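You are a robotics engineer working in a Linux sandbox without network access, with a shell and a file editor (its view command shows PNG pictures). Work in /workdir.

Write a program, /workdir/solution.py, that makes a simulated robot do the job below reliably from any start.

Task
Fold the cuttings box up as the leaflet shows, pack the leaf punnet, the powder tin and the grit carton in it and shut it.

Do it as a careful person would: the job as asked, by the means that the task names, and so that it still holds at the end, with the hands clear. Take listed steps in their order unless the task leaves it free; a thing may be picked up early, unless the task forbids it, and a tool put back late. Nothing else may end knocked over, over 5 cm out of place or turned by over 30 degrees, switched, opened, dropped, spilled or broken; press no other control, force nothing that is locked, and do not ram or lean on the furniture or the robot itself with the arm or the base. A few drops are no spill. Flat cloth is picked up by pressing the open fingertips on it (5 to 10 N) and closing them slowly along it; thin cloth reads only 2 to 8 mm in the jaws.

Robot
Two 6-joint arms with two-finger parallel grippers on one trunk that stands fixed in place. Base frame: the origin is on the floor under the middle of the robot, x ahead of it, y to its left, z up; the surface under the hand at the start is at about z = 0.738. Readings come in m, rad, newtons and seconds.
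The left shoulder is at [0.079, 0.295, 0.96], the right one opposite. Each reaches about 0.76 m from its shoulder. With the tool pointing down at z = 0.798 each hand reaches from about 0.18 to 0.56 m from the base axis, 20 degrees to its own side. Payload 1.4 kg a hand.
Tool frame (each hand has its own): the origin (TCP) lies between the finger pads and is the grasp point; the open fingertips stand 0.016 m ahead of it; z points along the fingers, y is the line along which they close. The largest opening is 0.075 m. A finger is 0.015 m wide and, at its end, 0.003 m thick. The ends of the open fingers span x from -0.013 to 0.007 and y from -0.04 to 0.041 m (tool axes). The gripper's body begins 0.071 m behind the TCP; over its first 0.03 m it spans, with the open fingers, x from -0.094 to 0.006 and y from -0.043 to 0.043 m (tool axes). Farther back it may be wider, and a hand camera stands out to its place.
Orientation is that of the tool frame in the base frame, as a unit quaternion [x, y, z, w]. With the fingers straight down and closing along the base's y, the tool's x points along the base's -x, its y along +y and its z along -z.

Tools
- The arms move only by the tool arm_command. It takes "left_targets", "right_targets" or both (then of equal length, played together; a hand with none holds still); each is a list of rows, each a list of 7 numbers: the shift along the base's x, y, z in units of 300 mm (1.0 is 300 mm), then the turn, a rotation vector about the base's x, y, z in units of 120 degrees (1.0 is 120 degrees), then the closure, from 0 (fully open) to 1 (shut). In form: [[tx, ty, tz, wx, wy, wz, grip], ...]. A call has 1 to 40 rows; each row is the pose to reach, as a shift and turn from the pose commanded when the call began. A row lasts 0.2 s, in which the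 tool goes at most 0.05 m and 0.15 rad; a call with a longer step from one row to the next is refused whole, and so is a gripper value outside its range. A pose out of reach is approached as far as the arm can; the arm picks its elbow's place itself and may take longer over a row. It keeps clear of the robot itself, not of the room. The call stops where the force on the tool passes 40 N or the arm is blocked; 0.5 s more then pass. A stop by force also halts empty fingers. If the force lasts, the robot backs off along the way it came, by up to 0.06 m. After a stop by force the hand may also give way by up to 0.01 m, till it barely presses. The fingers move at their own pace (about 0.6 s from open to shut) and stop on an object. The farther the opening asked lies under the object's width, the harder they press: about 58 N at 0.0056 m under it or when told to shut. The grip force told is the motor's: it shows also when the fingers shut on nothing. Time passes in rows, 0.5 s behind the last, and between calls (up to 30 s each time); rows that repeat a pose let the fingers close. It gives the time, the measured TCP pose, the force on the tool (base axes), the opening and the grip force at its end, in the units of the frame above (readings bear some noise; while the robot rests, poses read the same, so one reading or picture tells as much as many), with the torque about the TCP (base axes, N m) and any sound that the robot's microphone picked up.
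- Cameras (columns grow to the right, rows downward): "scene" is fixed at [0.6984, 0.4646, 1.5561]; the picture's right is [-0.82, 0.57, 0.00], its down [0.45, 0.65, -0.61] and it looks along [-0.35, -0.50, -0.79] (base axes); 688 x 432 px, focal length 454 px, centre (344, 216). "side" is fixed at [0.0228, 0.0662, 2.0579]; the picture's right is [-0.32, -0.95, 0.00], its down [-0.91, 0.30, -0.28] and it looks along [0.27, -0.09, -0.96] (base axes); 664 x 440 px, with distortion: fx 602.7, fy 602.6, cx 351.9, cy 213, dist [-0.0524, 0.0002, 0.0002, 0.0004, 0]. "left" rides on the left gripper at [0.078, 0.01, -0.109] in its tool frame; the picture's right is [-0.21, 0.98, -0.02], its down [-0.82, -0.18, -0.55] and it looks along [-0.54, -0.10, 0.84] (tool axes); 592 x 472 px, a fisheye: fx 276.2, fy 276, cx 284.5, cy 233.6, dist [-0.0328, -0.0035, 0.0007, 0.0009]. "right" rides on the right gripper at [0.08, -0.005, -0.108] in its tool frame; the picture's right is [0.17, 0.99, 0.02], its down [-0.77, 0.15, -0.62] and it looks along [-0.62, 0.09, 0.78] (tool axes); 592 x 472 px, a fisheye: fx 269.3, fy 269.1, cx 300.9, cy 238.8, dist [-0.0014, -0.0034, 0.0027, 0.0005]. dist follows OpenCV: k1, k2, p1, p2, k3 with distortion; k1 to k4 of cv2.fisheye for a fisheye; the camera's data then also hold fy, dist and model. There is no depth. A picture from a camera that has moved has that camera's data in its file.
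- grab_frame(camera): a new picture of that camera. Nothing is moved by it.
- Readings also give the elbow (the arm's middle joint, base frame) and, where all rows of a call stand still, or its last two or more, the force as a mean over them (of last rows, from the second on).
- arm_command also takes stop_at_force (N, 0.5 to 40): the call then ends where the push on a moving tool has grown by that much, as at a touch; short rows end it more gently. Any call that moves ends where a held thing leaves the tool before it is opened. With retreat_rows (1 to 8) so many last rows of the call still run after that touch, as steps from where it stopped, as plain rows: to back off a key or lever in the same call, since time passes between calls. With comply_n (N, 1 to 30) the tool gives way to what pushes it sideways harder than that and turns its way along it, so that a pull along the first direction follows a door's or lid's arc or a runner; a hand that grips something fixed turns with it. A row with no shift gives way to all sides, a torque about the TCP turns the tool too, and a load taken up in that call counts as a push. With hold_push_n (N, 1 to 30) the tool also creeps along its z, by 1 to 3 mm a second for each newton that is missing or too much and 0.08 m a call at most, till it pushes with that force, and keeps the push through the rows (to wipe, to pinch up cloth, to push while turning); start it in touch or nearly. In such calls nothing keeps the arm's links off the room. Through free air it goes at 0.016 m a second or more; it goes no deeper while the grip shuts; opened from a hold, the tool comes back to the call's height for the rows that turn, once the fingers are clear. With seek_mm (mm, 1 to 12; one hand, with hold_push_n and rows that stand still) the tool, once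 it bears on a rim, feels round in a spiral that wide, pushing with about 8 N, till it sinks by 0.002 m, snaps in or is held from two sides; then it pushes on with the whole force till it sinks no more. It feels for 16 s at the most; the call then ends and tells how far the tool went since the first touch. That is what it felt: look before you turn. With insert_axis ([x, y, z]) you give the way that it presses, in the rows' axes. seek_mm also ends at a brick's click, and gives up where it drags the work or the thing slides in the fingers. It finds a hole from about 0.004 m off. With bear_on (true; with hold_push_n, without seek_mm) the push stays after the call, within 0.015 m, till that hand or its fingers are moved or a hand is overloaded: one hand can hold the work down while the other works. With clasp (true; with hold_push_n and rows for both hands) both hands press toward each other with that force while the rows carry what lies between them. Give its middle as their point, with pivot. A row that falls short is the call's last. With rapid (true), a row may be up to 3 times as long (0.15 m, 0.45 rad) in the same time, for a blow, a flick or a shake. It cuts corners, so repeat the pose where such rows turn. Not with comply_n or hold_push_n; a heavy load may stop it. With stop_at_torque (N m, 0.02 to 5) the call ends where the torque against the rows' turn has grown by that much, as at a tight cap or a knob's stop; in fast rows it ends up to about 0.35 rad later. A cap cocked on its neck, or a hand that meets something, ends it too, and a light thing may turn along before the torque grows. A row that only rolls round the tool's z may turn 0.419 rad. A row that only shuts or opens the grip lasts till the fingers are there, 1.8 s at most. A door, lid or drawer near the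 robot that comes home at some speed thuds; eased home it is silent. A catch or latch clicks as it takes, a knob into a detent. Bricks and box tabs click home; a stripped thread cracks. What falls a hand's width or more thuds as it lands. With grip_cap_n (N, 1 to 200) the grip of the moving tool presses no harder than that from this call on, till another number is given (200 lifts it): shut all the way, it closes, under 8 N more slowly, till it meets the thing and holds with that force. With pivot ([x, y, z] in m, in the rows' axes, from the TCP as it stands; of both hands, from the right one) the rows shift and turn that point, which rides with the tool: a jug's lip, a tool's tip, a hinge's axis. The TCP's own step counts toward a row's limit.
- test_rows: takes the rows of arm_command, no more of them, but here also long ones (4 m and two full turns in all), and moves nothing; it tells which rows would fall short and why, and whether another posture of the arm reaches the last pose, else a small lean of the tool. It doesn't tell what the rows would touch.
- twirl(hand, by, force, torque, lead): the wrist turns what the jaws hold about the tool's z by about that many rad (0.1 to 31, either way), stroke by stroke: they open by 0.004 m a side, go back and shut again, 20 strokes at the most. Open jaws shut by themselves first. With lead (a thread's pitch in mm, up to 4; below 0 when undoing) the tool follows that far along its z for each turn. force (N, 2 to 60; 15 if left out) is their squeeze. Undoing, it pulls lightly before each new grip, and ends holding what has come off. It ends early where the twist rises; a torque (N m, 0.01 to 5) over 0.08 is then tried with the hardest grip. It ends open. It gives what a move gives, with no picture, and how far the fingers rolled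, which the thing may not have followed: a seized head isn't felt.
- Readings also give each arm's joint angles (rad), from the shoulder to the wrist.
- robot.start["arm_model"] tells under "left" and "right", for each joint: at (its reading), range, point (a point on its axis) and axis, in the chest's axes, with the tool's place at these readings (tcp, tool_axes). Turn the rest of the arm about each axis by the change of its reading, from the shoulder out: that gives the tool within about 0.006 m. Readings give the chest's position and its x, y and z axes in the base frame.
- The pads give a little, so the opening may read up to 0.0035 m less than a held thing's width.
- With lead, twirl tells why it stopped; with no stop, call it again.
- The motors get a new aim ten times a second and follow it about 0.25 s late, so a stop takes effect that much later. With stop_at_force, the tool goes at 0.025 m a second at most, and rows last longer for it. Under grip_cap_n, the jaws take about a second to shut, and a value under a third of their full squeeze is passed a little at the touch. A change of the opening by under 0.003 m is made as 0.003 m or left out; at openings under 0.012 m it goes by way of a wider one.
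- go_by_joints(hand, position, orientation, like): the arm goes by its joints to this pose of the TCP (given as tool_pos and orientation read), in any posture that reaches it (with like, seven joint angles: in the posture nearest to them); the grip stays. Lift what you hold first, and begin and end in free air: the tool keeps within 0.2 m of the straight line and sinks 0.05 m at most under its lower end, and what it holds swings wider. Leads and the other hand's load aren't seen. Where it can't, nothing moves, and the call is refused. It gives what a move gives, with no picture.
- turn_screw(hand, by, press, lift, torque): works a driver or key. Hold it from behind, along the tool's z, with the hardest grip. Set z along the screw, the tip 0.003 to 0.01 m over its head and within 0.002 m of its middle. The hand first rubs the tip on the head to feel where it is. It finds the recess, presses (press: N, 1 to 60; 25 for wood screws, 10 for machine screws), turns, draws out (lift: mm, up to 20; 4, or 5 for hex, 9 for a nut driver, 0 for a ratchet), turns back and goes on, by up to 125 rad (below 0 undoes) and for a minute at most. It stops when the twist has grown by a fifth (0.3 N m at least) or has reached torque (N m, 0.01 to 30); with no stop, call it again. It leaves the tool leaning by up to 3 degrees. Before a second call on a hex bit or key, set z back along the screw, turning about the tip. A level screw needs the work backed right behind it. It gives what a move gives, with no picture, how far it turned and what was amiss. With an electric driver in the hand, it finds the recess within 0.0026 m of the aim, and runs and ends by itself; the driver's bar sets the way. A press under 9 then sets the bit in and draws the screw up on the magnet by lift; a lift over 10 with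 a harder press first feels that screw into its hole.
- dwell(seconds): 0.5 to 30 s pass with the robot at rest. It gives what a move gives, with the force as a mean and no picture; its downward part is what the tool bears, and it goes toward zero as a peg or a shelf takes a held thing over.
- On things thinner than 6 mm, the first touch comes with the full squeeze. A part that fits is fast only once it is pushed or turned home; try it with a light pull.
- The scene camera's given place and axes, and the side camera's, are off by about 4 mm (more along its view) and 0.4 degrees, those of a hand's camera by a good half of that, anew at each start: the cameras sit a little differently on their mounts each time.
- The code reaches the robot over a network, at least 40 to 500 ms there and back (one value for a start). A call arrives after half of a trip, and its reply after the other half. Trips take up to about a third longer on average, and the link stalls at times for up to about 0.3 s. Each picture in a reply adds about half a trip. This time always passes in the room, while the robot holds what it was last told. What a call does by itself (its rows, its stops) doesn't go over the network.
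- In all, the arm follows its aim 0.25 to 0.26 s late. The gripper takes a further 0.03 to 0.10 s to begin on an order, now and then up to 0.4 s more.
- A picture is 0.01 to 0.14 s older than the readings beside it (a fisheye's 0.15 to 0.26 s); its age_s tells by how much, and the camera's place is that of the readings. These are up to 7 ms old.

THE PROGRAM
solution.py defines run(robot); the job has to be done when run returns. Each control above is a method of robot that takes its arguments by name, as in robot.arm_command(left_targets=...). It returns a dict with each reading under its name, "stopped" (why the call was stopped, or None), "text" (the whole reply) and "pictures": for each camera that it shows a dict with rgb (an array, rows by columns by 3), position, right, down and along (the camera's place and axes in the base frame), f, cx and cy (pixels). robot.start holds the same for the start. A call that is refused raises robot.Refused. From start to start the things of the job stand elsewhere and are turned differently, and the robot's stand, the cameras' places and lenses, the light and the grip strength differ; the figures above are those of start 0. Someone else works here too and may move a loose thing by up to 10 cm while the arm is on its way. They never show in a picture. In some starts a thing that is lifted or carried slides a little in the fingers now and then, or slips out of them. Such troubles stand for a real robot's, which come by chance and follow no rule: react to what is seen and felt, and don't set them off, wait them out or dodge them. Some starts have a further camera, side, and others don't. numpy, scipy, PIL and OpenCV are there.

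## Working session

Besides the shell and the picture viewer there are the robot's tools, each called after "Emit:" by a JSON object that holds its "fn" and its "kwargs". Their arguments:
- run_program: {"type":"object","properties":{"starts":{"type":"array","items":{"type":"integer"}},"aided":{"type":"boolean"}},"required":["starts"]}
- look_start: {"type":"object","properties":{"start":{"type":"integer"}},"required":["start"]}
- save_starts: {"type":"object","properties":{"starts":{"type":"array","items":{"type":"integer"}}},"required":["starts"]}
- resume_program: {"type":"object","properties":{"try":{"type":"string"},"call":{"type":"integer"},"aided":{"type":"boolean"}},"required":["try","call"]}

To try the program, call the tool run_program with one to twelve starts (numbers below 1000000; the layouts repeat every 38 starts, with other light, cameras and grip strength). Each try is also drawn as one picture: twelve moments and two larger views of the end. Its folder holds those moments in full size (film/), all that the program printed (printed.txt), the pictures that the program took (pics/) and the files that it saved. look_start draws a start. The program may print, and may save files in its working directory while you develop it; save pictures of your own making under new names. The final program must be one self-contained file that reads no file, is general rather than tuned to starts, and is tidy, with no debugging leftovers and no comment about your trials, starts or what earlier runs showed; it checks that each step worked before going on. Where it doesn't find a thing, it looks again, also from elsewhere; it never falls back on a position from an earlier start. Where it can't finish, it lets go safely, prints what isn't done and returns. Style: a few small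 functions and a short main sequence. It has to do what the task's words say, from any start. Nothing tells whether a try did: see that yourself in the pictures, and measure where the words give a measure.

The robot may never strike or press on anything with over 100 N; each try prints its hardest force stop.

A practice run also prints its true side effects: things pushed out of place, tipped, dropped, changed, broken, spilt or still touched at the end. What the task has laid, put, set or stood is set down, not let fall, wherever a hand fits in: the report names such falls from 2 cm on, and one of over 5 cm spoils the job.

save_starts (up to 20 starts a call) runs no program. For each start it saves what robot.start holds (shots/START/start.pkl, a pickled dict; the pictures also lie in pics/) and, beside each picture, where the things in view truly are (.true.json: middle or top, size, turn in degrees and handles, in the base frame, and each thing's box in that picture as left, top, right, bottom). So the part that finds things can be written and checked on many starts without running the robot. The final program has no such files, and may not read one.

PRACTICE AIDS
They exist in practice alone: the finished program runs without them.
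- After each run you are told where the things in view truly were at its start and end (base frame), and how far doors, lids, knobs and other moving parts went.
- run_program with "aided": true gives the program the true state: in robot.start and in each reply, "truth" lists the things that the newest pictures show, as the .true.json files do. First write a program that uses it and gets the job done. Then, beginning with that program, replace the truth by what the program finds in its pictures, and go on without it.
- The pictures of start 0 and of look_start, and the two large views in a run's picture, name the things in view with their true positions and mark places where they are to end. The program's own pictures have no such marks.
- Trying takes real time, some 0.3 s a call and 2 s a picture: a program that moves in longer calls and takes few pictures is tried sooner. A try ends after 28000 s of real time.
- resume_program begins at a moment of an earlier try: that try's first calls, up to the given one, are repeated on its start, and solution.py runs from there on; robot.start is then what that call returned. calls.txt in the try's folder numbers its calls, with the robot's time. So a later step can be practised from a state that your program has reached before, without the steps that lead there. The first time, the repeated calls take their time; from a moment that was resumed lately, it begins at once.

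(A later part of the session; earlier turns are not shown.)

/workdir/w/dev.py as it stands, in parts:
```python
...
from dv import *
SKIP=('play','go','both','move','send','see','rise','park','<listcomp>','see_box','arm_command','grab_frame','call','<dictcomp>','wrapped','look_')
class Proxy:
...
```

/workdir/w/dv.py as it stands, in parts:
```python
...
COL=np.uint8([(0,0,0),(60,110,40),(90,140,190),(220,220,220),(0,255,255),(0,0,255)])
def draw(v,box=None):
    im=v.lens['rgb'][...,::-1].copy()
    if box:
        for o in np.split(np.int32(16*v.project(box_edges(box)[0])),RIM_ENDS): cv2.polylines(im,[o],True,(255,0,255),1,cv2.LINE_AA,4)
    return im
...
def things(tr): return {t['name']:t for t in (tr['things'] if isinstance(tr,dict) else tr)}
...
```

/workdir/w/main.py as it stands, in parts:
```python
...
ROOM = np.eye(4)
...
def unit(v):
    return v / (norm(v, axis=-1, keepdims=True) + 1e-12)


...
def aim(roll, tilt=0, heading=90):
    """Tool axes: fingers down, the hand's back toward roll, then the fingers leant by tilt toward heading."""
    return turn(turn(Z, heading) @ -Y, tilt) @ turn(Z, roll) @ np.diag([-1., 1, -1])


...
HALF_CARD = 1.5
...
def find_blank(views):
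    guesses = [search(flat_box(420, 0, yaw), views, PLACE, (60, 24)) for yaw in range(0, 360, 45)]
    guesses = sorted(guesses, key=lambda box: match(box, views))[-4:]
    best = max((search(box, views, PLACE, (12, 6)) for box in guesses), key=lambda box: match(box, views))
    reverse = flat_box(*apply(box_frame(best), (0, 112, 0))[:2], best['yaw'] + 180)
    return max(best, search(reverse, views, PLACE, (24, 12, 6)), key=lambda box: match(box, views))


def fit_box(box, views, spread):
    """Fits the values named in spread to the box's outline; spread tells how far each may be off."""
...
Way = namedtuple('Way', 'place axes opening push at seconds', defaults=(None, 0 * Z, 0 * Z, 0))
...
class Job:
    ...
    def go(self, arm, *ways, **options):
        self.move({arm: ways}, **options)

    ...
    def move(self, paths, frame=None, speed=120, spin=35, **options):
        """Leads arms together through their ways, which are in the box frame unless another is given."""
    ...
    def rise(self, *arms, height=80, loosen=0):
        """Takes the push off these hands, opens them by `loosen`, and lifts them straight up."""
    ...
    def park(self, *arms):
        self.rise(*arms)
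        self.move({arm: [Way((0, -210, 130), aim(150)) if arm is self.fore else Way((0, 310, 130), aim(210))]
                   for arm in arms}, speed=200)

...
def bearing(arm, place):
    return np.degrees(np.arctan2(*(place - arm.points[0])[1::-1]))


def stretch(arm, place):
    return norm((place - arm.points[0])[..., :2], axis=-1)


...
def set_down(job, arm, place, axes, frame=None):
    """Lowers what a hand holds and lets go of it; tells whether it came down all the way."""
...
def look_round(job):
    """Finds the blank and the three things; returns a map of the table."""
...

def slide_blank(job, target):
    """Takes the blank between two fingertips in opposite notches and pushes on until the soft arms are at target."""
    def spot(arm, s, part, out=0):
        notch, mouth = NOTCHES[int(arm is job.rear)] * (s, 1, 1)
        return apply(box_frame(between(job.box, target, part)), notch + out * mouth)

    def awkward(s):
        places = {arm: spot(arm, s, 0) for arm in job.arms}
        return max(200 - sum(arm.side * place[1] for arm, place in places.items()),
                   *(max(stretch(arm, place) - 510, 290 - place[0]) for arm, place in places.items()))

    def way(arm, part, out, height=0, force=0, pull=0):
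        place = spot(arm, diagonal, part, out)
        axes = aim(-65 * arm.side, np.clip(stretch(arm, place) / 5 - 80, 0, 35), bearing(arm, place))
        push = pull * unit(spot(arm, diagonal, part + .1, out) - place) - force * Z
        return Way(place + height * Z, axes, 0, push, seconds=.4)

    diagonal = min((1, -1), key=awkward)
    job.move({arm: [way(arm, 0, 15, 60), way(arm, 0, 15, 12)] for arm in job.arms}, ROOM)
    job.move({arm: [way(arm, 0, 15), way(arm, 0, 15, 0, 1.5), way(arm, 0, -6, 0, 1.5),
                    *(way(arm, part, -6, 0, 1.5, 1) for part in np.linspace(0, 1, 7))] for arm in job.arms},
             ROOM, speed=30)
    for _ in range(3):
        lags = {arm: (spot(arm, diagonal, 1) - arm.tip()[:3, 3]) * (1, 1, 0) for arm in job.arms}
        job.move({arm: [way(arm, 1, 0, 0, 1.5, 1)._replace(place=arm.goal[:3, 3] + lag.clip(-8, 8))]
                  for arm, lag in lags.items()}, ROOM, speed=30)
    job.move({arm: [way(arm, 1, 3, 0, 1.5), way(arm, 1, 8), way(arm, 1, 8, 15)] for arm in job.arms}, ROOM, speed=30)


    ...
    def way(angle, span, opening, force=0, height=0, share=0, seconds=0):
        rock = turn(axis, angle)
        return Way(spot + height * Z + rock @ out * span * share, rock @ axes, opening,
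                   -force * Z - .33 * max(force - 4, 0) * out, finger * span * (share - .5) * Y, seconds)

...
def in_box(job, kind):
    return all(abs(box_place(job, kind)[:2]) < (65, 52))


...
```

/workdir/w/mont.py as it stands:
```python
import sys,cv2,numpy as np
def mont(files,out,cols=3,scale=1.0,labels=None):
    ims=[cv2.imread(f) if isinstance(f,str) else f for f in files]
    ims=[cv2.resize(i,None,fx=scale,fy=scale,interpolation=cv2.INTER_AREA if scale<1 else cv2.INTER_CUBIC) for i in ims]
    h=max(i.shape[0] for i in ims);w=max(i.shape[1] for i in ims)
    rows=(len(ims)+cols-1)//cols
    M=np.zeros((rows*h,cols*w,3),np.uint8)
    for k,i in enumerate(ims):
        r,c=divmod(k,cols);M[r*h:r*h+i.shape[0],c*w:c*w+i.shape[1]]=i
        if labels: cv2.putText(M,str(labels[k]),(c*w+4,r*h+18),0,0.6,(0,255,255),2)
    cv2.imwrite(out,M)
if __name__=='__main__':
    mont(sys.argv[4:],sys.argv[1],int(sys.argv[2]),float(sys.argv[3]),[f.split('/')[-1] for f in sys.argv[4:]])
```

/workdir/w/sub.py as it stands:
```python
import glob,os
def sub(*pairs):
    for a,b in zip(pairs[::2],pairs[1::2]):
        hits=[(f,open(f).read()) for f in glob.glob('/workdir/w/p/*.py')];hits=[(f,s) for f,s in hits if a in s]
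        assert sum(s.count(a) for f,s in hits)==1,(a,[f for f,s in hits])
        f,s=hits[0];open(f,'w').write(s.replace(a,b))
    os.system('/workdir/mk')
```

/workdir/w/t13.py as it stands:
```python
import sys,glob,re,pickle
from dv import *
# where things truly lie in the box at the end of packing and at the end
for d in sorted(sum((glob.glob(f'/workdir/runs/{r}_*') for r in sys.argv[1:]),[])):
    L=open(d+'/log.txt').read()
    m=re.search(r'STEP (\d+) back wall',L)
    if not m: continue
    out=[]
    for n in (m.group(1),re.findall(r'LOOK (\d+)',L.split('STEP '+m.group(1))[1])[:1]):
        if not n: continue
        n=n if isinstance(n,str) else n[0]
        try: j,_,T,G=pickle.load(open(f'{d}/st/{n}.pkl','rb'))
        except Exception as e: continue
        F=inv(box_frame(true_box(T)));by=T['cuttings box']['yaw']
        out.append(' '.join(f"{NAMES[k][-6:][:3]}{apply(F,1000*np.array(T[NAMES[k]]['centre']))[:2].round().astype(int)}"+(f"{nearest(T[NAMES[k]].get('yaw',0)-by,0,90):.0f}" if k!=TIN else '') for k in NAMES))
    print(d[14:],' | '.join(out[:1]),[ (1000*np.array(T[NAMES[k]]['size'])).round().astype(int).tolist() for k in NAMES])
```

```bash
cd /workdir; W=130 ./lq 073_start19 38 92 | grep "slide\|CAL" | sed 's/slide_blank//; s/ w0\(\.0\)\?//g'; grep CAL runs/073_start19/log.txt
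```

```text
41  K[112 136 12] off[1 3 -1] F[-95 -139 12] off[1 0 -4]
42  K[182 261 0] off[-14 -23 1] F[73 -25 0] off[-21 -13 1] | x=406 y=-87 yaw=-8
43  K[182 261 0] off[-2 -3 1] F[73 -25 0] off[6 2 1] | x=390 y=-81 yaw=-13
44  K[189 267 0] off[-6 -7 1] F[66 -31 0] off[11 5 1]
45  K[193 272 0] off[-5 -8 1] F[59 -35 0] off[16 6 1] | x=393 y=-84
46  K[192 272 0] off[1 3 1] F[54 -36 0] off[20 7 1]
47  K[193 269 15] F[65 -36 15] | x=394 y=-86 yaw=-12
52  K[112 136 12] off[3 0 -1] F[-94 -140 12]
53  K[143 139 0] off[6 7 0] F[-80 -70 0] off[1 -7 -2] | x=381 y=-49 yaw=-4
54  K[142 134 0] off[9 12 0] F[-86 -67 0] off[7 -9 -1] | x=382
55  K[140 128 0] off[12 16 0] F[-92 -64 0] off[10 -10 -2] | y=-48 yaw=-3
56  K[136 125 0] off[16 18 0] F[-95 -63 0] off[11 -11 -1] | x=383
57  K[156 142 15] off[-2 0 1] F[-92 -77 15] off[-2 -2 1] | x=406 y=-46 yaw=-9 tilt=3
62  K[112 136 12] off[3 -3 -2] F[-94 -140 12] off[-1 2 -1]
63  K[193 -37 0] off[-8 32 0] F[-106 -98 0] off[-3 -6 -2] | x=391 y=-45 yaw=-8 ear++=0
64  K[193 -37 0] off[7 6 0] F[-106 -98 0] off[0 -5 -2] | x=380 y=-47 yaw=-4
65  K[193 -45 0] off[9 7 0] F[-112 -93 0] off[2 -9 -2] | x=379 y=-49 yaw=-3
66  K[191 -46 0] off[11 6 0] F[-114 -89 0] off[4 -13 -2] | yaw=-2
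67  K[188 -46 0] off[12 6 0] F[-116 -85 0] off[5 -15 -2] | x=380
68  K[207 -42 15] F[-120 -98 15] off[-2 -1 2] | x=403 y=-47 yaw=-11
73  K[112 136 12] off[2 1 -2] F[-94 -140 12] off[0 -3 0]
74  K[140 103 0] off[8 5 0] F[-77 -112 0] off[0 -1 -2] | x=374 y=-44 yaw=0
75  K[138 100 0] off[10 7 0] F[-82 -115 0] off[2 2 -2] | x=375 y=-43
76  K[136 98 0] off[13 8 0] F[-83 -117 0] off[2 4 -2] | y=-44 yaw=1
77  K[133 97 0] off[15 9 0] F[-84 -119 0] off[3 5 -1] | y=-45
78  K[154 107 15] F[-88 -120 15]
CAL 13 [8] x=524 y=-129 yaw=13 true x=524 y=-127 yaw=13 2cpu
CAL 122 [8, 18] x=377 y=-42 yaw=1 true x=376 y=-42 yaw=1 flap=1 ear-+=1 6cpu
```

```bash
cd /workdir/w; cat > e1.py <<'E'
from sub import sub
sub('''    """Takes the blank between two fingertips in opposite notches and pushes on until the soft arms are at target."""
''','''    """Moves the blank between two fingertips in opposite notches; they stand askew, so as not to wedge in a slit."""
''',
'''        axes = aim(-65 * arm.side, np.clip(stretch(arm, place) / 5 - 80, 0, 35), bearing(arm, place))
''','''        roll = (1 - part) * (job.box['yaw'] - target['yaw']) - 45 * arm.side
        axes = aim(roll, np.clip(stretch(arm, place) / 5 - 80, 0, 35), bearing(arm, place))
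''',
'''    for _ in range(3):
        lags = {arm: (spot(arm, diagonal, 1) - arm.tip()[:3, 3]) * (1, 1, 0) for arm in job.arms}
        job.move({arm: [way(arm, 1, 0, 0, 1.5, 1)._replace(place=arm.goal[:3, 3] + lag.clip(-8, 8))]
                  for arm, lag in lags.items()}, ROOM, speed=30)
    job.move({arm: [way(arm, 1, 3, 0, 1.5), way(arm, 1, 8), way(arm, 1, 8, 15)] for arm in job.arms}, ROOM, speed=30)
''','''    for _ in range(3):  # The soft arms lag: lead them on by what is missing, with only a light squeeze between them.
        tips = np.array([arm.tip()[:3, 3] * (1, 1, 0) for arm in job.arms])
        goals = np.array([arm.goal[:3, 3] + (spot(arm, diagonal, 1) - tip).clip(-8, 8)
                          for arm, tip in zip(job.arms, tips)])
        leads, line = goals - tips, unit(tips[1] - tips[0])
        excess = ((leads[0] - leads[1]) @ line / 2 - 6) * line
        job.move({arm: [way(arm, 1, 0, 0, 1.5, 1)._replace(place=goal - arm.side * excess)]
                  for arm, goal in zip(job.arms, goals)}, ROOM, speed=30)
    job.move({arm: [way(arm, 1, 6, 0, 1.5), way(arm, 1, 14), way(arm, 1, 14, 15)] for arm in job.arms}, ROOM, speed=30)


def locate_blank(job):
    views = job.see({arm: Way((400, 140 * arm.side, 170), aim(0, 8, 0), 0) for arm in job.arms}, ROOM)
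    blank, fitted = fit_box(find_blank(views), views, {'x': 10, 'y': 10, 'yaw': 4})
    if fitted > 250:
        job.box = blank
    else:
        look_round(job)
''',
'''        views = job.see({arm: Way((400, 140 * arm.side, 170), aim(0, 8, 0), 0) for arm in job.arms}, ROOM)
        job.box = fit_box(find_blank(views), views, {'x': 10, 'y': 10, 'yaw': 4})[0]
''','''        locate_blank(job)
''',
'''        job.rise(*job.arms)
        job.move({a: [Way((360, 320 * a.side, 130), aim(-20 * a.side))] for a in job.arms}, ROOM, speed=200)
''','''        job.spread_arms()
''',
'''    def see(self, ways, frame=None):''','''    def spread_arms(self):
        self.rise(*self.arms)
        self.move({arm: [Way((360, 320 * arm.side, 130), aim(-20 * arm.side))] for arm in self.arms}, ROOM, speed=200)

    def see(self, ways, frame=None):''',
'''    job.park(*job.arms)
    job.go(arm, Way(place + 80 * Z, axes, job.things[kind].width + 10)''','''    job.spread_arms()
    job.go(arm, Way(place + 80 * Z, axes, job.things[kind].width + 10)''',
'''    job.go(arm, gate, Way(slot + 78 * Z, square))
    if arm.width < width - 8:
        return False
    if set_down(job, arm, slot + (place[2] + 2 * HALF_CARD) * Z, square):
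        return True
    job.go(arm, Way(slot + 78 * Z, square), gate)
''','''    with suppress(Stopped):
        job.go(arm, gate, Way(slot + 78 * Z, square))
        if arm.width < width - 8:
            return False
        if set_down(job, arm, slot + (place[2] + 2 * HALF_CARD) * Z, square):
            return True
    job.rise(arm)
    job.go(arm, gate)
''',
'''    done = set_down(job, arm, slot + 10 * Z, axes)
    job.rise(arm, loosen=7)
    return done
''','''    return set_down(job, arm, slot + 10 * Z, axes)
''',
'''    set_down(job, arm, place, axes, ROOM)
    job.rise(arm, loosen=10)
    return False
''','''    set_down(job, arm, place, axes, ROOM)
    return False
''',
'''        done = (set_right if in_box(job, kind) else put_in)(job, kind, slot)
''','''        done = False
        with suppress(Stopped):
            done = (set_right if in_box(job, kind) else put_in)(job, kind, slot)
        job.rise(*job.arms, loosen=8)
''',
'''              {'lid': 92, 'back': 88, 'flap': 88}, 'the lid is not shut', height=190)
''','''              {'lid': 92, 'back': 88, 'flap': 88}, 'the lid is not shut', height=190)
    job.spread_arms()
''')
E
python3 e1.py; python3 -c "import main"; sed -i "s/'see_box',/'see_box','spread_arms',/" dev.py; awk 'length>120' main.py; cat ../solution.py
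```

```text
import sys;sys.path.insert(0,'/workdir/w')
import dev,main,numpy as np
f=main.put_in
def put_in(job,kind,slot): return f(job,kind,slot+{main.PUNNET:(0,-14,0),main.CARTON:(10,0,0),main.TIN:(0,-8 if slot[1]<0 else 0,0)}[kind])
main.put_in=put_in
def run(robot): dev.run(robot,)
```

Emit:
{"fn": "run_program", "kwargs": {"starts": [20,25,29,31,32,33], "aided": true}}

```text
start 20: the program ran to its end; ended at 925 s after 361 calls; force stops 0; side effects: none; picture: runs/075_start20/film.png
truly, at the start (base frame, m): cuttings box middle [0.437, -0.011, 0.75], turned -21.0 degrees; leaf punnet middle [0.422, -0.291, 0.76], turned -7.0 degrees; cuttings box inside top [0.438, -0.01, 0.751], turned -21.0 degrees; powder tin middle [0.39, 0.407, 0.759], turned -155.0 degrees; grit carton middle [0.601, 0.291, 0.758], turned -93.0 degrees; cuttings box left lid wing middle [0.414, 0.198, 0.75], turned to 0.0 degrees (shut 90.0, open 0.0); cuttings box left back ear middle [0.371, 0.115, 0.75], turned to 0.0 degrees (shut 90.0, open 0.0); cuttings box lid middle [0.503, 0.161, 0.75], turned to 0.0 degrees (shut 90.0, open 0.0); cuttings box lid flap middle [0.533, 0.24, 0.75], turned to 0.0 degrees (shut 90.0, open 0.0); cuttings box back wall middle [0.471, 0.077, 0.75], turned to -0.0 degrees (shut 90.0, open 0.0); cuttings box left side middle [0.337, 0.027, 0.75], turned to -0.0 degrees (shut 90.0, open 0.0); cuttings box inner wall middle [0.383, -0.154, 0.75], turned to -0.0 degrees (shut 90.0, open 0.0); cuttings box right lid wing middle [0.594, 0.129, 0.75], turned to 0.0 degrees (shut 90.0, open 0.0); cuttings box wall top middle [0.393, -0.127, 0.75], turned to -0.0 degrees (shut 90.0, open 0.0); cuttings box right back ear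 middle [0.571, 0.038, 0.75], turned to 0.0 degrees (shut 90.0, open 0.0); cuttings box front wall middle [0.403, -0.1, 0.75], turned to -0.0 degrees (shut 90.0, open 0.0)
truly, at the end (base frame, m): cuttings box middle [0.399, -0.048, 0.75], turned 1.0 degrees; leaf punnet middle [0.435, -0.048, 0.763], turned 89.0 degrees; cuttings box inside top [0.399, -0.046, 0.751], turned 1.0 degrees; grit carton middle [0.367, -0.071, 0.761], turned 0.0 degrees; cuttings box wall top middle [0.4, -0.114, 0.801], turned to 87.5 degrees (shut 90.0, open 0.0); cuttings box left front ear middle [0.348, -0.115, 0.776], turned to 89.6 degrees (shut 90.0, open 0.0); cuttings box front wall middle [0.4, -0.117, 0.776], turned to 89.4 degrees (shut 90.0, open 0.0); cuttings box inner wall middle [0.4, -0.11, 0.776], turned to 91.7 degrees (shut 90.0, open 0.0); cuttings box lid flap middle [0.4, -0.106, 0.776], turned to 85.5 degrees (shut 90.0, open 0.0); cuttings box right front ear middle [0.452, -0.114, 0.776], turned to 89.6 degrees (shut 90.0, open 0.0); cuttings box lid middle [0.399, -0.041, 0.799], turned to 94.3 degrees (shut 90.0, open 0.0); cuttings box left side middle [0.318, -0.049, 0.776], turned to 89.7 degrees (shut 90.0, open 0.0); cuttings box left lid wing middle [0.322, -0.044, 0.78], turned to 90.2 degrees (shut 90.0, open 0.0); cuttings box right side middle [0.481, -0.047, 0.776], turned to 89.7 degrees (shut 90.0, open 0.0); cuttings box right lid wing middle [0.475, -0.043, 0.78], turned to 94.5 degrees (shut 90.0, open 0.0); cuttings box back wall middle [0.399, 0.022, 0.776], turned to 87.7 degrees (shut 90.0, open 0.0)
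truly, parts that move: cuttings box left lid wing turns from 90 (shut) to 0 (open) degrees: 0 at the start, -0.1 to 172 on the way, 90.2 at the end; cuttings box left back ear turns from 90 (shut) to 0 (open) degrees: 0 at the start, -65 to 142.9 on the way, 89.5 at the end; cuttings box lid turns from 90 (shut) to 0 (open) degrees: 0 at the start, -0.9 to 94.3 on the way, 94.3 at the end; cuttings box lid flap turns from 90 (shut) to 0 (open) degrees: 0 at the start, 0 to 139.3 on the way, 85.5 at the end; cuttings box back wall turns from 90 (shut) to 0 (open) degrees: -0 at the start, -2.5 to 90.5 on the way, 87.7 at the end; cuttings box left side turns from 90 (shut) to 0 (open) degrees: -0 at the start, -0.3 to 156.7 on the way, 89.7 at the end; cuttings box inner wall turns from 90 (shut) to 0 (open) degrees: -0 at the start, -0 to 115 on the way, 91.7 at the end; cuttings box right lid wing turns from 90 (shut) to 0 (open) degrees: 0 at the start, 0 to 172 on the way, 94.5 at the end
The box is folded, packed and shut.

start 25: the program ran to its end; ended at 1008 s after 360 calls; force stops 0; side effects: none; picture: runs/075_start25/film.png
truly, at the start (base frame, m): cuttings box middle [0.385, 0.037, 0.735], turned -148.0 degrees; leaf punnet middle [0.57, 0.343, 0.743], turned 46.0 degrees; cuttings box inside top [0.386, 0.036, 0.736], turned -148.0 degrees; powder tin middle [0.525, -0.33, 0.743], turned 88.0 degrees; grit carton middle [0.387, 0.297, 0.743], turned -169.0 degrees; cuttings box inner wall middle [0.304, 0.167, 0.735], turned to -0.0 degrees (shut 90.0, open 0.0); cuttings box wall top middle [0.319, 0.142, 0.735], turned to -0.0 degrees (shut 90.0, open 0.0); cuttings box front wall middle [0.335, 0.118, 0.735], turned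 to -0.0 degrees (shut 90.0, open 0.0); cuttings box left front ear middle [0.425, 0.175, 0.735], turned to -0.0 degrees (shut 90.0, open 0.0); cuttings box right side middle [0.294, -0.019, 0.735], turned to -0.0 degrees (shut 90.0, open 0.0); cuttings box right back ear middle [0.344, -0.099, 0.735], turned to 0.0 degrees (shut 90.0, open 0.0); cuttings box right front ear middle [0.244, 0.062, 0.735], turned to -0.0 degrees (shut 90.0, open 0.0); cuttings box left side middle [0.476, 0.094, 0.735], turned to -0.0 degrees (shut 90.0, open 0.0); cuttings box back wall middle [0.435, -0.043, 0.735], turned to -0.0 degrees (shut 90.0, open 0.0); cuttings box right lid wing middle [0.402, -0.172, 0.735], turned to 0.0 degrees (shut 90.0, open 0.0); cuttings box lid middle [0.482, -0.119, 0.735], turned to 0.0 degrees (shut 90.0, open 0.0)
truly, at the end (base frame, m): cuttings box middle [0.381, 0.048, 0.735], turned -180.0 degrees; leaf punnet middle [0.415, 0.047, 0.746], turned -90.0 degrees; cuttings box inside top [0.381, 0.046, 0.736], turned -180.0 degrees; powder tin middle [0.344, 0.022, 0.746], turned -178.0 degrees; cuttings box wall top middle [0.381, 0.114, 0.786], turned to 87.0 degrees (shut 90.0, open 0.0); cuttings box front wall middle [0.381, 0.117, 0.76], turned to 89.4 degrees (shut 90.0, open 0.0); cuttings box right front ear middle [0.328, 0.114, 0.76], turned to 89.6 degrees (shut 90.0, open 0.0); cuttings box inner wall middle [0.381, 0.11, 0.761], turned to 92.1 degrees (shut 90.0, open 0.0); cuttings box lid flap middle [0.381, 0.105, 0.76], turned to 85.2 degrees (shut 90.0, open 0.0); cuttings box left front ear middle [0.433, 0.114, 0.76], turned to 89.6 degrees (shut 90.0, open 0.0); cuttings box lid middle [0.381, 0.041, 0.783], turned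 to 94.6 degrees (shut 90.0, open 0.0); cuttings box right side middle [0.299, 0.048, 0.76], turned to 89.7 degrees (shut 90.0, open 0.0); cuttings box right lid wing middle [0.304, 0.043, 0.764], turned to 90.7 degrees (shut 90.0, open 0.0); cuttings box left side middle [0.462, 0.048, 0.76], turned to 89.7 degrees (shut 90.0, open 0.0); cuttings box left lid wing middle [0.456, 0.043, 0.764], turned to 95.1 degrees (shut 90.0, open 0.0); cuttings box back wall middle [0.381, -0.022, 0.76], turned to 87.7 degrees (shut 90.0, open 0.0)
truly, parts that move: cuttings box inner wall turns from 90 (shut) to 0 (open) degrees: -0 at the start, -0 to 114.7 on the way, 92.1 at the end; cuttings box wall top turns from 90 (shut) to 0 (open) degrees: -0 at the start, -0 to 97.8 on the way, 87 at the end; cuttings box front wall turns from 90 (shut) to 0 (open) degrees: -0 at the start, -0.1 to 90.5 on the way, 89.4 at the end; cuttings box left front ear turns from 90 (shut) to 0 (open) degrees: -0 at the start, -32.8 to 142.7 on the way, 89.6 at the end; cuttings box right side turns from 90 (shut) to 0 (open) degrees: -0 at the start, -0 to 156.6 on the way, 89.7 at the end; cuttings box right back ear turns from 90 (shut) to 0 (open) degrees: 0 at the start, -64.5 to 142.6 on the way, 89.5 at the end; cuttings box right front ear turns from 90 (shut) to 0 (open) degrees: -0 at the start, -64.6 to 143.3 on the way, 89.6 at the end; cuttings box left side turns from 90 (shut) to 0 (open) degrees: -0 at the start, -0 to 147.9 on the way, 89.7 at the end
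The box is folded, packed and shut.

start 29: the program ran to its end; ended at 1042 s after 407 calls; force stops 0; side effects: none; picture: runs/075_start29/film.png
truly, at the start (base frame, m): cuttings box middle [0.404, 0.09, 0.732], turned 118.0 degrees; leaf punnet middle [0.314, 0.231, 0.741], turned -163.0 degrees; cuttings box inside top [0.402, 0.089, 0.733], turned 118.0 degrees; powder tin middle [0.439, 0.278, 0.74], turned -8.0 degrees; grit carton middle [0.398, -0.414, 0.741], turned 55.0 degrees; cuttings box left lid wing middle [0.282, -0.082, 0.732], turned to 0.0 degrees (shut 90.0, open 0.0); cuttings box lid middle [0.241, 0.005, 0.732], turned to -0.0 degrees (shut 90.0, open 0.0); cuttings box lid flap middle [0.165, -0.035, 0.732], turned to -0.0 degrees (shut 90.0, open 0.0); cuttings box left back ear middle [0.37, -0.048, 0.732], turned to 0.0 degrees (shut 90.0, open 0.0); cuttings box back wall middle [0.32, 0.046, 0.732], turned to -0.0 degrees (shut 90.0, open 0.0); cuttings box right side middle [0.354, 0.185, 0.732], turned to 0.0 degrees (shut 90.0, open 0.0); cuttings box right lid wing middle [0.193, 0.088, 0.732], turned to 0.0 degrees (shut 90.0, open 0.0); cuttings box right back ear middle [0.271, 0.141, 0.732], turned to 0.0 degrees (shut 90.0, open 0.0); cuttings box right front ear middle [0.438, 0.229, 0.732], turned to -0.0 degrees (shut 90.0, open 0.0); cuttings box left side middle [0.454, -0.005, 0.732], turned to -0.0 degrees (shut 90.0, open 0.0); cuttings box front wall middle [0.488, 0.134, 0.732], turned to -0.0 degrees (shut 90.0, open 0.0)
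truly, at the end (base frame, m): cuttings box middle [0.385, 0.038, 0.732], turned -178.0 degrees; leaf punnet middle [0.424, 0.038, 0.744], turned 94.0 degrees; cuttings box inside top [0.385, 0.036, 0.733], turned -178.0 degrees; powder tin middle [0.35, 0.067, 0.743], turned -92.0 degrees; grit carton middle [0.352, 0.011, 0.744], turned 3.0 degrees; cuttings box wall top middle [0.382, 0.104, 0.783], turned to 86.8 degrees (shut 90.0, open 0.0); cuttings box front wall middle [0.382, 0.107, 0.758], turned to 89.4 degrees (shut 90.0, open 0.0); cuttings box right front ear middle [0.33, 0.102, 0.758], turned to 89.6 degrees (shut 90.0, open 0.0); cuttings box inner wall middle [0.383, 0.1, 0.758], turned to 92.4 degrees (shut 90.0, open 0.0); cuttings box lid flap middle [0.383, 0.096, 0.756], turned to 84.9 degrees (shut 90.0, open 0.0); cuttings box left front ear middle [0.435, 0.106, 0.758], turned to 89.6 degrees (shut 90.0, open 0.0); cuttings box lid middle [0.385, 0.031, 0.78], turned to 94.8 degrees (shut 90.0, open 0.0); cuttings box back wall middle [0.388, -0.032, 0.758], turned to 87.7 degrees (shut 90.0, open 0.0); cuttings box right back ear middle [0.335, -0.03, 0.758], turned to 89.5 degrees (shut 90.0, open 0.0); cuttings box right side middle [0.303, 0.035, 0.758], turned to 89.7 degrees (shut 90.0, open 0.0); cuttings box right lid wing middle [0.308, 0.03, 0.761], turned to 90.6 degrees (shut 90.0, open 0.0)
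truly, parts that move: cuttings box left lid wing turns from 90 (shut) to 0 (open) degrees: 0 at the start, 0 to 172 on the way, 94.4 at the end; cuttings box lid turns from 90 (shut) to 0 (open) degrees: -0 at the start, -0.3 to 94.9 on the way, 94.8 at the end; cuttings box lid flap turns from 90 (shut) to 0 (open) degrees: -0 at the start, -0 to 134 on the way, 84.9 at the end; cuttings box left back ear turns from 90 (shut) to 0 (open) degrees: 0 at the start, -70.4 to 143.5 on the way, 89.5 at the end; cuttings box back wall turns from 90 (shut) to 0 (open) degrees: -0 at the start, -1.2 to 90.5 on the way, 87.7 at the end; cuttings box right side turns from 90 (shut) to 0 (open) degrees: 0 at the start, 0 to 156.5 on the way, 89.7 at the end; cuttings box right lid wing turns from 90 (shut) to 0 (open) degrees: 0 at the start, 0 to 172 on the way, 90.6 at the end; cuttings box right back ear turns from 90 (shut) to 0 (open) degrees: 0 at the start, -64.4 to 142.6 on the way, 89.5 at the end
The box is folded, packed and shut.

start 31: the program ran to its end; ended at 977 s after 395 calls; force stops 0; side effects: none; picture: runs/075_start31/film.png
truly, at the start (base frame, m): cuttings box middle [0.483, 0.041, 0.747], turned 7.0 degrees; leaf punnet middle [0.474, 0.398, 0.756], turned 26.0 degrees; cuttings box inside top [0.483, 0.043, 0.749], turned 7.0 degrees; powder tin middle [0.534, -0.423, 0.757], turned 126.0 degrees; grit carton middle [0.329, 0.396, 0.755], turned -179.0 degrees; cuttings box left lid wing middle [0.364, 0.215, 0.747], turned to 0.0 degrees (shut 90.0, open 0.0); cuttings box left front ear middle [0.389, -0.066, 0.747], turned to -0.0 degrees (shut 90.0, open 0.0); cuttings box left back ear middle [0.365, 0.121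, 0.747], turned to 0.0 degrees (shut 90.0, open 0.0); cuttings box lid middle [0.46, 0.224, 0.747], turned to 0.0 degrees (shut 90.0, open 0.0); cuttings box left side middle [0.377, 0.028, 0.747], turned to -0.0 degrees (shut 90.0, open 0.0); cuttings box lid flap middle [0.449, 0.308, 0.747], turned to 0.0 degrees (shut 90.0, open 0.0); cuttings box back wall middle [0.471, 0.135, 0.747], turned to -0.0 degrees (shut 90.0, open 0.0); cuttings box wall top middle [0.499, -0.081, 0.747], turned to -0.0 degrees (shut 90.0, open 0.0); cuttings box front wall middle [0.495, -0.053, 0.747], turned to -0.0 degrees (shut 90.0, open 0.0); cuttings box inner wall middle [0.503, -0.109, 0.747], turned to -0.0 degrees (shut 90.0, open 0.0); cuttings box right lid wing middle [0.555, 0.239, 0.747], turned to 0.0 degrees (shut 90.0, open 0.0)
truly, at the end (base frame, m): cuttings box middle [0.39, -0.05, 0.747], turned -1.0 degrees; leaf punnet middle [0.424, -0.049, 0.759], turned -92.0 degrees; cuttings box inside top [0.39, -0.049, 0.749], turned -1.0 degrees; powder tin middle [0.353, -0.082, 0.76], turned -130.0 degrees; grit carton middle [0.358, -0.025, 0.758], turned 178.0 degrees; cuttings box wall top middle [0.389, -0.116, 0.798], turned to 88.0 degrees (shut 90.0, open 0.0); cuttings box front wall middle [0.389, -0.12, 0.773], turned to 89.4 degrees (shut 90.0, open 0.0); cuttings box left front ear middle [0.337, -0.116, 0.773], turned to 89.6 degrees (shut 90.0, open 0.0); cuttings box inner wall middle [0.389, -0.113, 0.773], turned to 91.2 degrees (shut 90.0, open 0.0); cuttings box lid flap middle [0.39, -0.108, 0.773], turned to 85.6 degrees (shut 90.0, open 0.0); cuttings box right front ear middle [0.442, -0.117, 0.773], turned to 89.6 degrees (shut 90.0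, open 0.0); cuttings box lid middle [0.39, -0.043, 0.796], turned to 94.1 degrees (shut 90.0, open 0.0); cuttings box left side middle [0.309, -0.049, 0.773], turned to 89.6 degrees (shut 90.0, open 0.0); cuttings box left lid wing middle [0.313, -0.045, 0.777], turned to 90.1 degrees (shut 90.0, open 0.0); cuttings box right side middle [0.472, -0.052, 0.773], turned to 89.6 degrees (shut 90.0, open 0.0); cuttings box right lid wing middle [0.466, -0.047, 0.777], turned to 94.2 degrees (shut 90.0, open 0.0)
truly, parts that move: cuttings box left lid wing turns from 90 (shut) to 0 (open) degrees: 0 at the start, 0 to 172 on the way, 90.1 at the end; cuttings box left front ear turns from 90 (shut) to 0 (open) degrees: -0 at the start, -39.8 to 143 on the way, 89.6 at the end; cuttings box left back ear turns from 90 (shut) to 0 (open) degrees: 0 at the start, -39.7 to 142.8 on the way, 89.5 at the end; cuttings box lid turns from 90 (shut) to 0 (open) degrees: 0 at the start, -0.9 to 94.1 on the way, 94.1 at the end; cuttings box left side turns from 90 (shut) to 0 (open) degrees: -0 at the start, -0 to 149.6 on the way, 89.6 at the end; cuttings box lid flap turns from 90 (shut) to 0 (open) degrees: 0 at the start, 0 to 135.4 on the way, 85.6 at the end; cuttings box back wall turns from 90 (shut) to 0 (open) degrees: -0 at the start, -2.7 to 90.5 on the way, 87.6 at the end; cuttings box wall top turns from 90 (shut) to 0 (open) degrees: -0 at the start, -0 to 97.5 on the way, 88 at the end
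The box is folded, packed and shut.

start 32: the program ran to its end; ended at 1128 s after 392 calls; force stops 0; side effects: none; picture: runs/075_start32/film.png
truly, at the start (base frame, m): cuttings box middle [0.285, 0.034, 0.739], turned 148.0 degrees; leaf punnet middle [0.252, -0.388, 0.748], turned 0.0 degrees; cuttings box inside top [0.284, 0.033, 0.74], turned 148.0 degrees; powder tin middle [0.539, 0.268, 0.748], turned 77.0 degrees; grit carton middle [0.495, 0.092, 0.748], turned 156.0 degrees; cuttings box back wall middle [0.234, -0.046, 0.739], turned to -0.0 degrees (shut 90.0, open 0.0); cuttings box left back ear middle [0.325, -0.103, 0.739], turned to 0.0 degrees (shut 90.0, open 0.0); cuttings box front wall middle [0.335, 0.114, 0.739], turned to -0.0 degrees (shut 90.0, open 0.0); cuttings box lid middle [0.186, -0.122, 0.739], turned to -0.0 degrees (shut 90.0, open 0.0); cuttings box wall top middle [0.351, 0.139, 0.739], turned to -0.0 degrees (shut 90.0, open 0.0); cuttings box right front ear middle [0.245, 0.172, 0.739], turned to -0.0 degrees (shut 90.0, open 0.0); cuttings box inner wall middle [0.366, 0.163, 0.739], turned to -0.0 degrees (shut 90.0, open 0.0); cuttings box left lid wing middle [0.266, -0.175, 0.739], turned to 0.0 degrees (shut 90.0, open 0.0); cuttings box left side middle [0.375, -0.023, 0.739], turned to -0.0 degrees (shut 90.0, open 0.0); cuttings box right side middle [0.194, 0.091, 0.739], turned to -0.0 degrees (shut 90.0, open 0.0); cuttings box right back ear middle [0.144, 0.012, 0.739], turned to 0.0 degrees (shut 90.0, open 0.0)
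truly, at the end (base frame, m): cuttings box middle [0.38, 0.047, 0.739], turned -179.0 degrees; leaf punnet middle [0.414, 0.042, 0.751], turned 92.0 degrees; cuttings box inside top [0.38, 0.045, 0.74], turned -179.0 degrees; powder tin middle [0.346, 0.08, 0.751], turned -11.0 degrees; grit carton middle [0.35, 0.021, 0.751], turned -178.0 degrees; cuttings box wall top middle [0.379, 0.113, 0.79], turned to 87.1 degrees (shut 90.0, open 0.0); cuttings box front wall middle [0.379, 0.116, 0.764], turned to 89.4 degrees (shut 90.0, open 0.0); cuttings box right front ear middle [0.327, 0.112, 0.764], turned to 89.6 degrees (shut 90.0, open 0.0); cuttings box inner wall middle [0.379, 0.109, 0.765], turned to 92.1 degrees (shut 90.0, open 0.0); cuttings box lid flap middle [0.379, 0.104, 0.763], turned to 84.9 degrees (shut 90.0, open 0.0); cuttings box left front ear middle [0.431, 0.113, 0.764], turned to 89.6 degrees (shut 90.0, open 0.0); cuttings box lid middle [0.38, 0.04, 0.787], turned to 94.8 degrees (shut 90.0, open 0.0); cuttings box right side middle [0.298, 0.045, 0.764], turned to 89.7 degrees (shut 90.0, open 0.0); box leaflet middle [0.646, -0.208, 0.87], turned -99.0 degrees; cuttings box right lid wing middle [0.303, 0.041, 0.768], turned to 90.1 degrees (shut 90.0, open 0.0); cuttings box left side middle [0.462, 0.048, 0.764], turned to 89.7 degrees (shut 90.0, open 0.0)
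truly, parts that move: cuttings box back wall turns from 90 (shut) to 0 (open) degrees: -0 at the start, -1.3 to 90.5 on the way, 87.7 at the end; cuttings box left back ear turns from 90 (shut) to 0 (open) degrees: 0 at the start, -70.1 to 142.9 on the way, 89.5 at the end; cuttings box front wall turns from 90 (shut) to 0 (open) degrees: -0 at the start, -0.1 to 90.5 on the way, 89.4 at the end; cuttings box lid turns from 90 (shut) to 0 (open) degrees: -0 at the start, -0.9 to 94.9 on the way, 94.8 at the end; cuttings box wall top turns from 90 (shut) to 0 (open) degrees: -0 at the start, -0.1 to 97.9 on the way, 87.1 at the end; cuttings box right front ear turns from 90 (shut) to 0 (open) degrees: -0 at the start, -62.9 to 142.8 on the way, 89.6 at the end; cuttings box inner wall turns from 90 (shut) to 0 (open) degrees: -0 at the start, -0 to 115.1 on the way, 92.1 at the end; cuttings box left lid wing turns from 90 (shut) to 0 (open) degrees: 0 at the start, 0 to 172 on the way, 95.1 at the end
The box is folded, packed and shut.

start 33: the program ran to its end; ended at 1136 s after 430 calls; force stops 0; side effects: none; picture: runs/075_start33/film.png
truly, at the start (base frame, m): cuttings box middle [0.477, -0.219, 0.748], turned -31.0 degrees; leaf punnet middle [0.479, 0.185, 0.757], turned 150.0 degrees; cuttings box inside top [0.477, -0.218, 0.75], turned -31.0 degrees; powder tin middle [0.319, -0.499, 0.757], turned 99.0 degrees; grit carton middle [0.372, 0.317, 0.757], turned 125.0 degrees; cuttings box left front ear middle [0.336, -0.245, 0.748], turned to -0.0 degrees (shut 90.0, open 0.0); cuttings box left side middle [0.385, -0.163, 0.748], turned to -0.0 degrees (shut 90.0, open 0.0); cuttings box wall top middle [0.412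, -0.325, 0.748], turned to -0.0 degrees (shut 90.0, open 0.0); cuttings box inner wall middle [0.397, -0.349, 0.748], turned to -0.0 degrees (shut 90.0, open 0.0); cuttings box front wall middle [0.427, -0.3, 0.748], turned to -0.0 degrees (shut 90.0, open 0.0); cuttings box left lid wing middle [0.492, -0.009, 0.748], turned to 0.0 degrees (shut 90.0, open 0.0); cuttings box left back ear middle [0.435, -0.083, 0.748], turned to 0.0 degrees (shut 90.0, open 0.0); cuttings box right front ear middle [0.518, -0.356, 0.748], turned to -0.0 degrees (shut 90.0, open 0.0); cuttings box back wall middle [0.526, -0.139, 0.748], turned to -0.0 degrees (shut 90.0, open 0.0); cuttings box right side middle [0.568, -0.275, 0.748], turned to -0.0 degrees (shut 90.0, open 0.0); cuttings box lid middle [0.573, -0.062, 0.748], turned to 0.0 degrees (shut 90.0, open 0.0)
truly, at the end (base frame, m): cuttings box middle [0.371, -0.08, 0.748], turned -5.0 degrees; leaf punnet middle [0.405, -0.081, 0.76], turned 84.0 degrees; cuttings box inside top [0.371, -0.079, 0.75], turned -5.0 degrees; powder tin middle [0.331, -0.107, 0.76], turned -140.0 degrees; grit carton middle [0.332, -0.051, 0.76], turned 175.0 degrees; cuttings box wall top middle [0.364, -0.146, 0.799], turned to 86.3 degrees (shut 90.0, open 0.0); cuttings box front wall middle [0.364, -0.149, 0.774], turned to 89.4 degrees (shut 90.0, open 0.0); cuttings box inner wall middle [0.365, -0.142, 0.774], turned to 92.9 degrees (shut 90.0, open 0.0); cuttings box right front ear middle [0.417, -0.151, 0.774], turned to 89.6 degrees (shut 90.0, open 0.0); cuttings box lid flap middle [0.365, -0.138, 0.771], turned to 84.5 degrees (shut 90.0, open 0.0); cuttings box left front ear middle [0.312, -0.141, 0.774], turned to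 89.6 degrees (shut 90.0, open 0.0); cuttings box lid middle [0.371, -0.073, 0.796], turned to 95.2 degrees (shut 90.0, open 0.0); cuttings box right side middle [0.452, -0.088, 0.774], turned to 89.8 degrees (shut 90.0, open 0.0); cuttings box right lid wing middle [0.448, -0.083, 0.777], turned to 90.5 degrees (shut 90.0, open 0.0); cuttings box left side middle [0.289, -0.073, 0.774], turned to 89.8 degrees (shut 90.0, open 0.0); cuttings box left lid wing middle [0.295, -0.068, 0.777], turned to 90.7 degrees (shut 90.0, open 0.0)
truly, parts that move: cuttings box left front ear turns from 90 (shut) to 0 (open) degrees: -0 at the start, -56.5 to 143 on the way, 89.6 at the end; cuttings box left side turns from 90 (shut) to 0 (open) degrees: -0 at the start, -0 to 154.1 on the way, 89.8 at the end; cuttings box wall top turns from 90 (shut) to 0 (open) degrees: -0 at the start, -0 to 97.5 on the way, 86.3 at the end; cuttings box inner wall turns from 90 (shut) to 0 (open) degrees: -0 at the start, -0 to 119 on the way, 92.9 at the end; cuttings box front wall turns from 90 (shut) to 0 (open) degrees: -0 at the start, -0.1 to 90.5 on the way, 89.4 at the end; cuttings box left lid wing turns from 90 (shut) to 0 (open) degrees: 0 at the start, 0 to 172 on the way, 90.7 at the end; cuttings box left back ear turns from 90 (shut) to 0 (open) degrees: 0 at the start, -56.4 to 143 on the way, 89.8 at the end; cuttings box right front ear turns from 90 (shut) to 0 (open) degrees: -0 at the start, -72.2 to 143.3 on the way, 89.6 at the end
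The box is folded, packed and shut.
```

```bash
cd /workdir; sed -i "s/    elif re.search(r's nip:/    elif re.search(r's set_right:.* 20\\\\] ',l): out[-1]+='r'\n&/" sm; ./sm 075 | cut -c1-600; cd w; python3 t13.py 075; cd ..; for s in 29 33; do grep -A1 "set_right.* 20\] \|THINGS" runs/075_start$s/log.txt | grep "THINGS\|set_right" | tail -22 | cut -c1-150; echo; done | tail -24
```

```text
start20 layin@0:sppppdL sides@96:L ears@127:LL front@163:L wings@200:L packi@240:pprpprppL back@323:L END The box is folded, packed and shut.
start25 layin@0:sppppppdL sides@108:L ears@139:LL front@175:L wings@212:L packi@252:pprppppL back@322:L END The box is folded, packed and shut.
start29 layin@0:sppppdL sides@97:L ears@128:LL front@164:L wings@201:L packi@242:pprpprsrpprL back@369:L END The box is folded, packed and shut.
start31 layin@0:sppppddL sides@116:L ears@147:LL front@183:L wings@220:L packi@261:pprpprpprL back@357:L END The box is folded, packed and shut.
start32 layin@0:sppsppppdL sides@127:L ears@158:LL front@194:L wings@231:L packi@271:pprpprppL back@354:L END The box is folded, packed and shut.
start33 layin@0:spp[21 set_aside:719  stopped in row 9 (left hand): the held thing left the tool; the commanded pose is now the]ppddL sides@111:L ears@142:LL front@178:L wings@215:L packi@255:pprpppprL back@338:LLL END The box is folded, packed and shut.
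075_start20 pun[-36   4]0 car[ 31 -19]1 er [33 30] [[65, 47, 22], [64, 41, 19], [47, 47, 22]]
075_start25 pun[-34   4]-1 car[ 38 -19]-1 er [33 28] [[68, 49, 20], [61, 40, 20], [45, 45, 20]]
075_start29 pun[-38   3]1 car[33 25]0 er [ 32 -28] [[66, 47, 22], [70, 45, 20], [49, 49, 20]]
075_start31 pun[-34   5]-1 car[32 27]-1 er [ 34 -26] [[65, 46, 20], [66, 43, 20], [45, 45, 23]]
075_start32 pun[-36   8]0 car[29 27]1 er [ 32 -31] [[68, 49, 21], [69, 44, 20], [44, 44, 21]]
075_start33 pun[-35   4]0 car[41 26]0 er [ 34 -25] [[67, 48, 20], [67, 43, 21], [48, 48, 21]]
THINGS 333 punnet [426.  28.] 66x50 err[ 2. -0.] -3deg; carton [354.   3.] 74x48 err[-0. -1.] -2deg;
THINGS 338 er tin [383. 362.] 46x44 err[-1.  0.] -51deg;
THINGS 350 punnet [426.  28.] 66x50 err[ 2. -0.] -3deg; carton [354.   3.] 74x48 err[-0. -1.] -2deg; er tin [353.  61.] 50x48 err[-1. -1.] -61deg;
351 899s set_right:1121 Fl at[0 40 110] off[0 1 1] w75.0 Kr at[0 310 130] off[-1 0 0] w67.8 | 
355 912s set_right:1124 Fl at[32 -30 20] off[0 1 0] w47.8 |  der tin=[353  60  26]
THINGS 363 punnet [426.  28.] 66x50 err[ 2. -0.] -3deg; carton [354.   3.] 74x48 err[-0. -1.] -2deg; er tin [352.  56.] 49x49 err[-1. -1.] -60deg;

THINGS 13 punnet [480. 183.] 69x47 err[-4. -1.] 0deg; carton [375. 316.] 70x46 err[-4. -1.] 2deg; er tin [ 319. -500.] 45x45 err[ 2. -1.] -35deg;
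THINGS 18 punnet [479. 181.] 68x48 err[-5. -3.] -0deg;
THINGS 29 punnet [455. 243.] 69x47 err[-6. -3.] 0deg;
THINGS 34 punnet [456. 243.] 67x48 err[-5. -2.] 0deg; carton [377. 310.] 56x46 err[-1. -7.] 1deg;
THINGS 260 punnet [389. 419.] 68x48 err[ 1. -2.] -1deg; carton [373. 318.] 70x46 err[1. 1.] -0deg;
THINGS 272 punnet [412. -52.] 70x50 err[ 1. -0.] -0deg;
273 745s set_right:1121 Kl at[0 310 130] off[2 0 1] w63.0 Fr at[0 40 110] off[1 0 0] w74.5 | 
277 758s set_right:1124 Kl at[-34 -10 20] off[0 -2 2] w47.9 |   punnet=[412 -54  30]
THINGS 285 punnet [414. -35.] 68x50 err[1. 1.] -0deg;
THINGS 290 carton [373. 316.] 69x46 err[ 1. -1.] 0deg;
THINGS 302 punnet [413. -35.] 68x48 err[-0.  1.] -0deg; carton [346. -13.] 50x44 err[9. 1.] -0deg;
THINGS 307 er tin [ 321. -496.] 46x44 err[-1.  3.] -9deg;
THINGS 319 punnet [413. -35.] 68x48 err[-0.  1.] -0deg; carton [345. -13.] 48x44 err[8. 1.] -0deg; er tin [343. -71.] 48x47 err[-2.  1.] -20deg;
320 851s set_right:1121 Kl at[0 310 130] off[-1 0 0] w65.5 Fr at[0 40 110] off[1 0 0] w74.8 | 
324 863s set_right:1124 Fr at[35 -29 20] off[1 2 0] w46.6 |  der tin=[343 -69  26]
THINGS 332 punnet [413. -35.] 68x48 err[-0.  1.] -0deg; carton [345. -12.] 52x42 err[8. 2.] -0deg; er tin [342. -64.] 50x46 err[-2.  1.] -47deg;
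```

```bash
cd /workdir; grep THINGS runs/075_start29/log.txt | sed -n 7,11p | cut -c1-150;  grep THINGS runs/075_start32/log.txt | sed -n 1,5p | cut -c1-190; cd w; cat > t18.py <<'E'
from dv import *
import sys
I=[]
for p in sys.argv[1:]:
    for v in views(p)[0]: I+=[np.r_[draw(v)[130:400,140:460],COL[v.kinds][130:400,140:460]]]
cv2.imwrite('/tmp/a.png',np.concatenate(I,1))
E
n=$(grep THINGS ../runs/075_start29/log.txt | sed -n 9p | cut -d' ' -f2); m=$(grep THINGS ../runs/075_start32/log.txt | sed -n 3p | cut -d' ' -f2); python3 t18.py 075_start33/v/302 075_start29/v/$n 075_start32/v/$m
```

```text
THINGS 277 punnet [420.  27.] 64x50 err[ 1. -0.] -1deg;
THINGS 282 carton [ 400. -415.] 71x47 err[ 0. -1.] -1deg;
THINGS 294 punnet [420.  27.] 64x50 err[ 1. -0.] -1deg; carton [337.   3.] 90x49 err[-9. -2.] 0deg;
THINGS 307
THINGS 320 punnet [429.  29.] 60x48 err[5. 1.] -3deg; carton [370.   5.] 74x44 err[4. 1.] -1deg; er tin [383. 360.] 46x44 err[-1. -1.] 84deg;
THINGS 13 punnet [ 257. -387.] 72x48 err[2. 3.] -0deg; carton [494.  92.] 72x47 err[-2.  1.] -0deg; er tin [537. 269.] 40x40 err[-2.  2.] 13deg;
THINGS 18 punnet [ 255. -388.] 68x50 err[-0.  2.] -0deg;
THINGS 30 carton [495.  91.] 72x48 err[-1.  0.] 1deg;
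THINGS 43 punnet [ 386. -358.] 69x49 err[2. 4.] -0deg; carton [494.  92.] 71x48 err[-3.  1.] -1deg; er tin [585. 342.] 42x40 err[-4. -1.] 10deg;
THINGS 48 er tin [588. 343.] 42x40 err[-1. -0.] -80deg;
```

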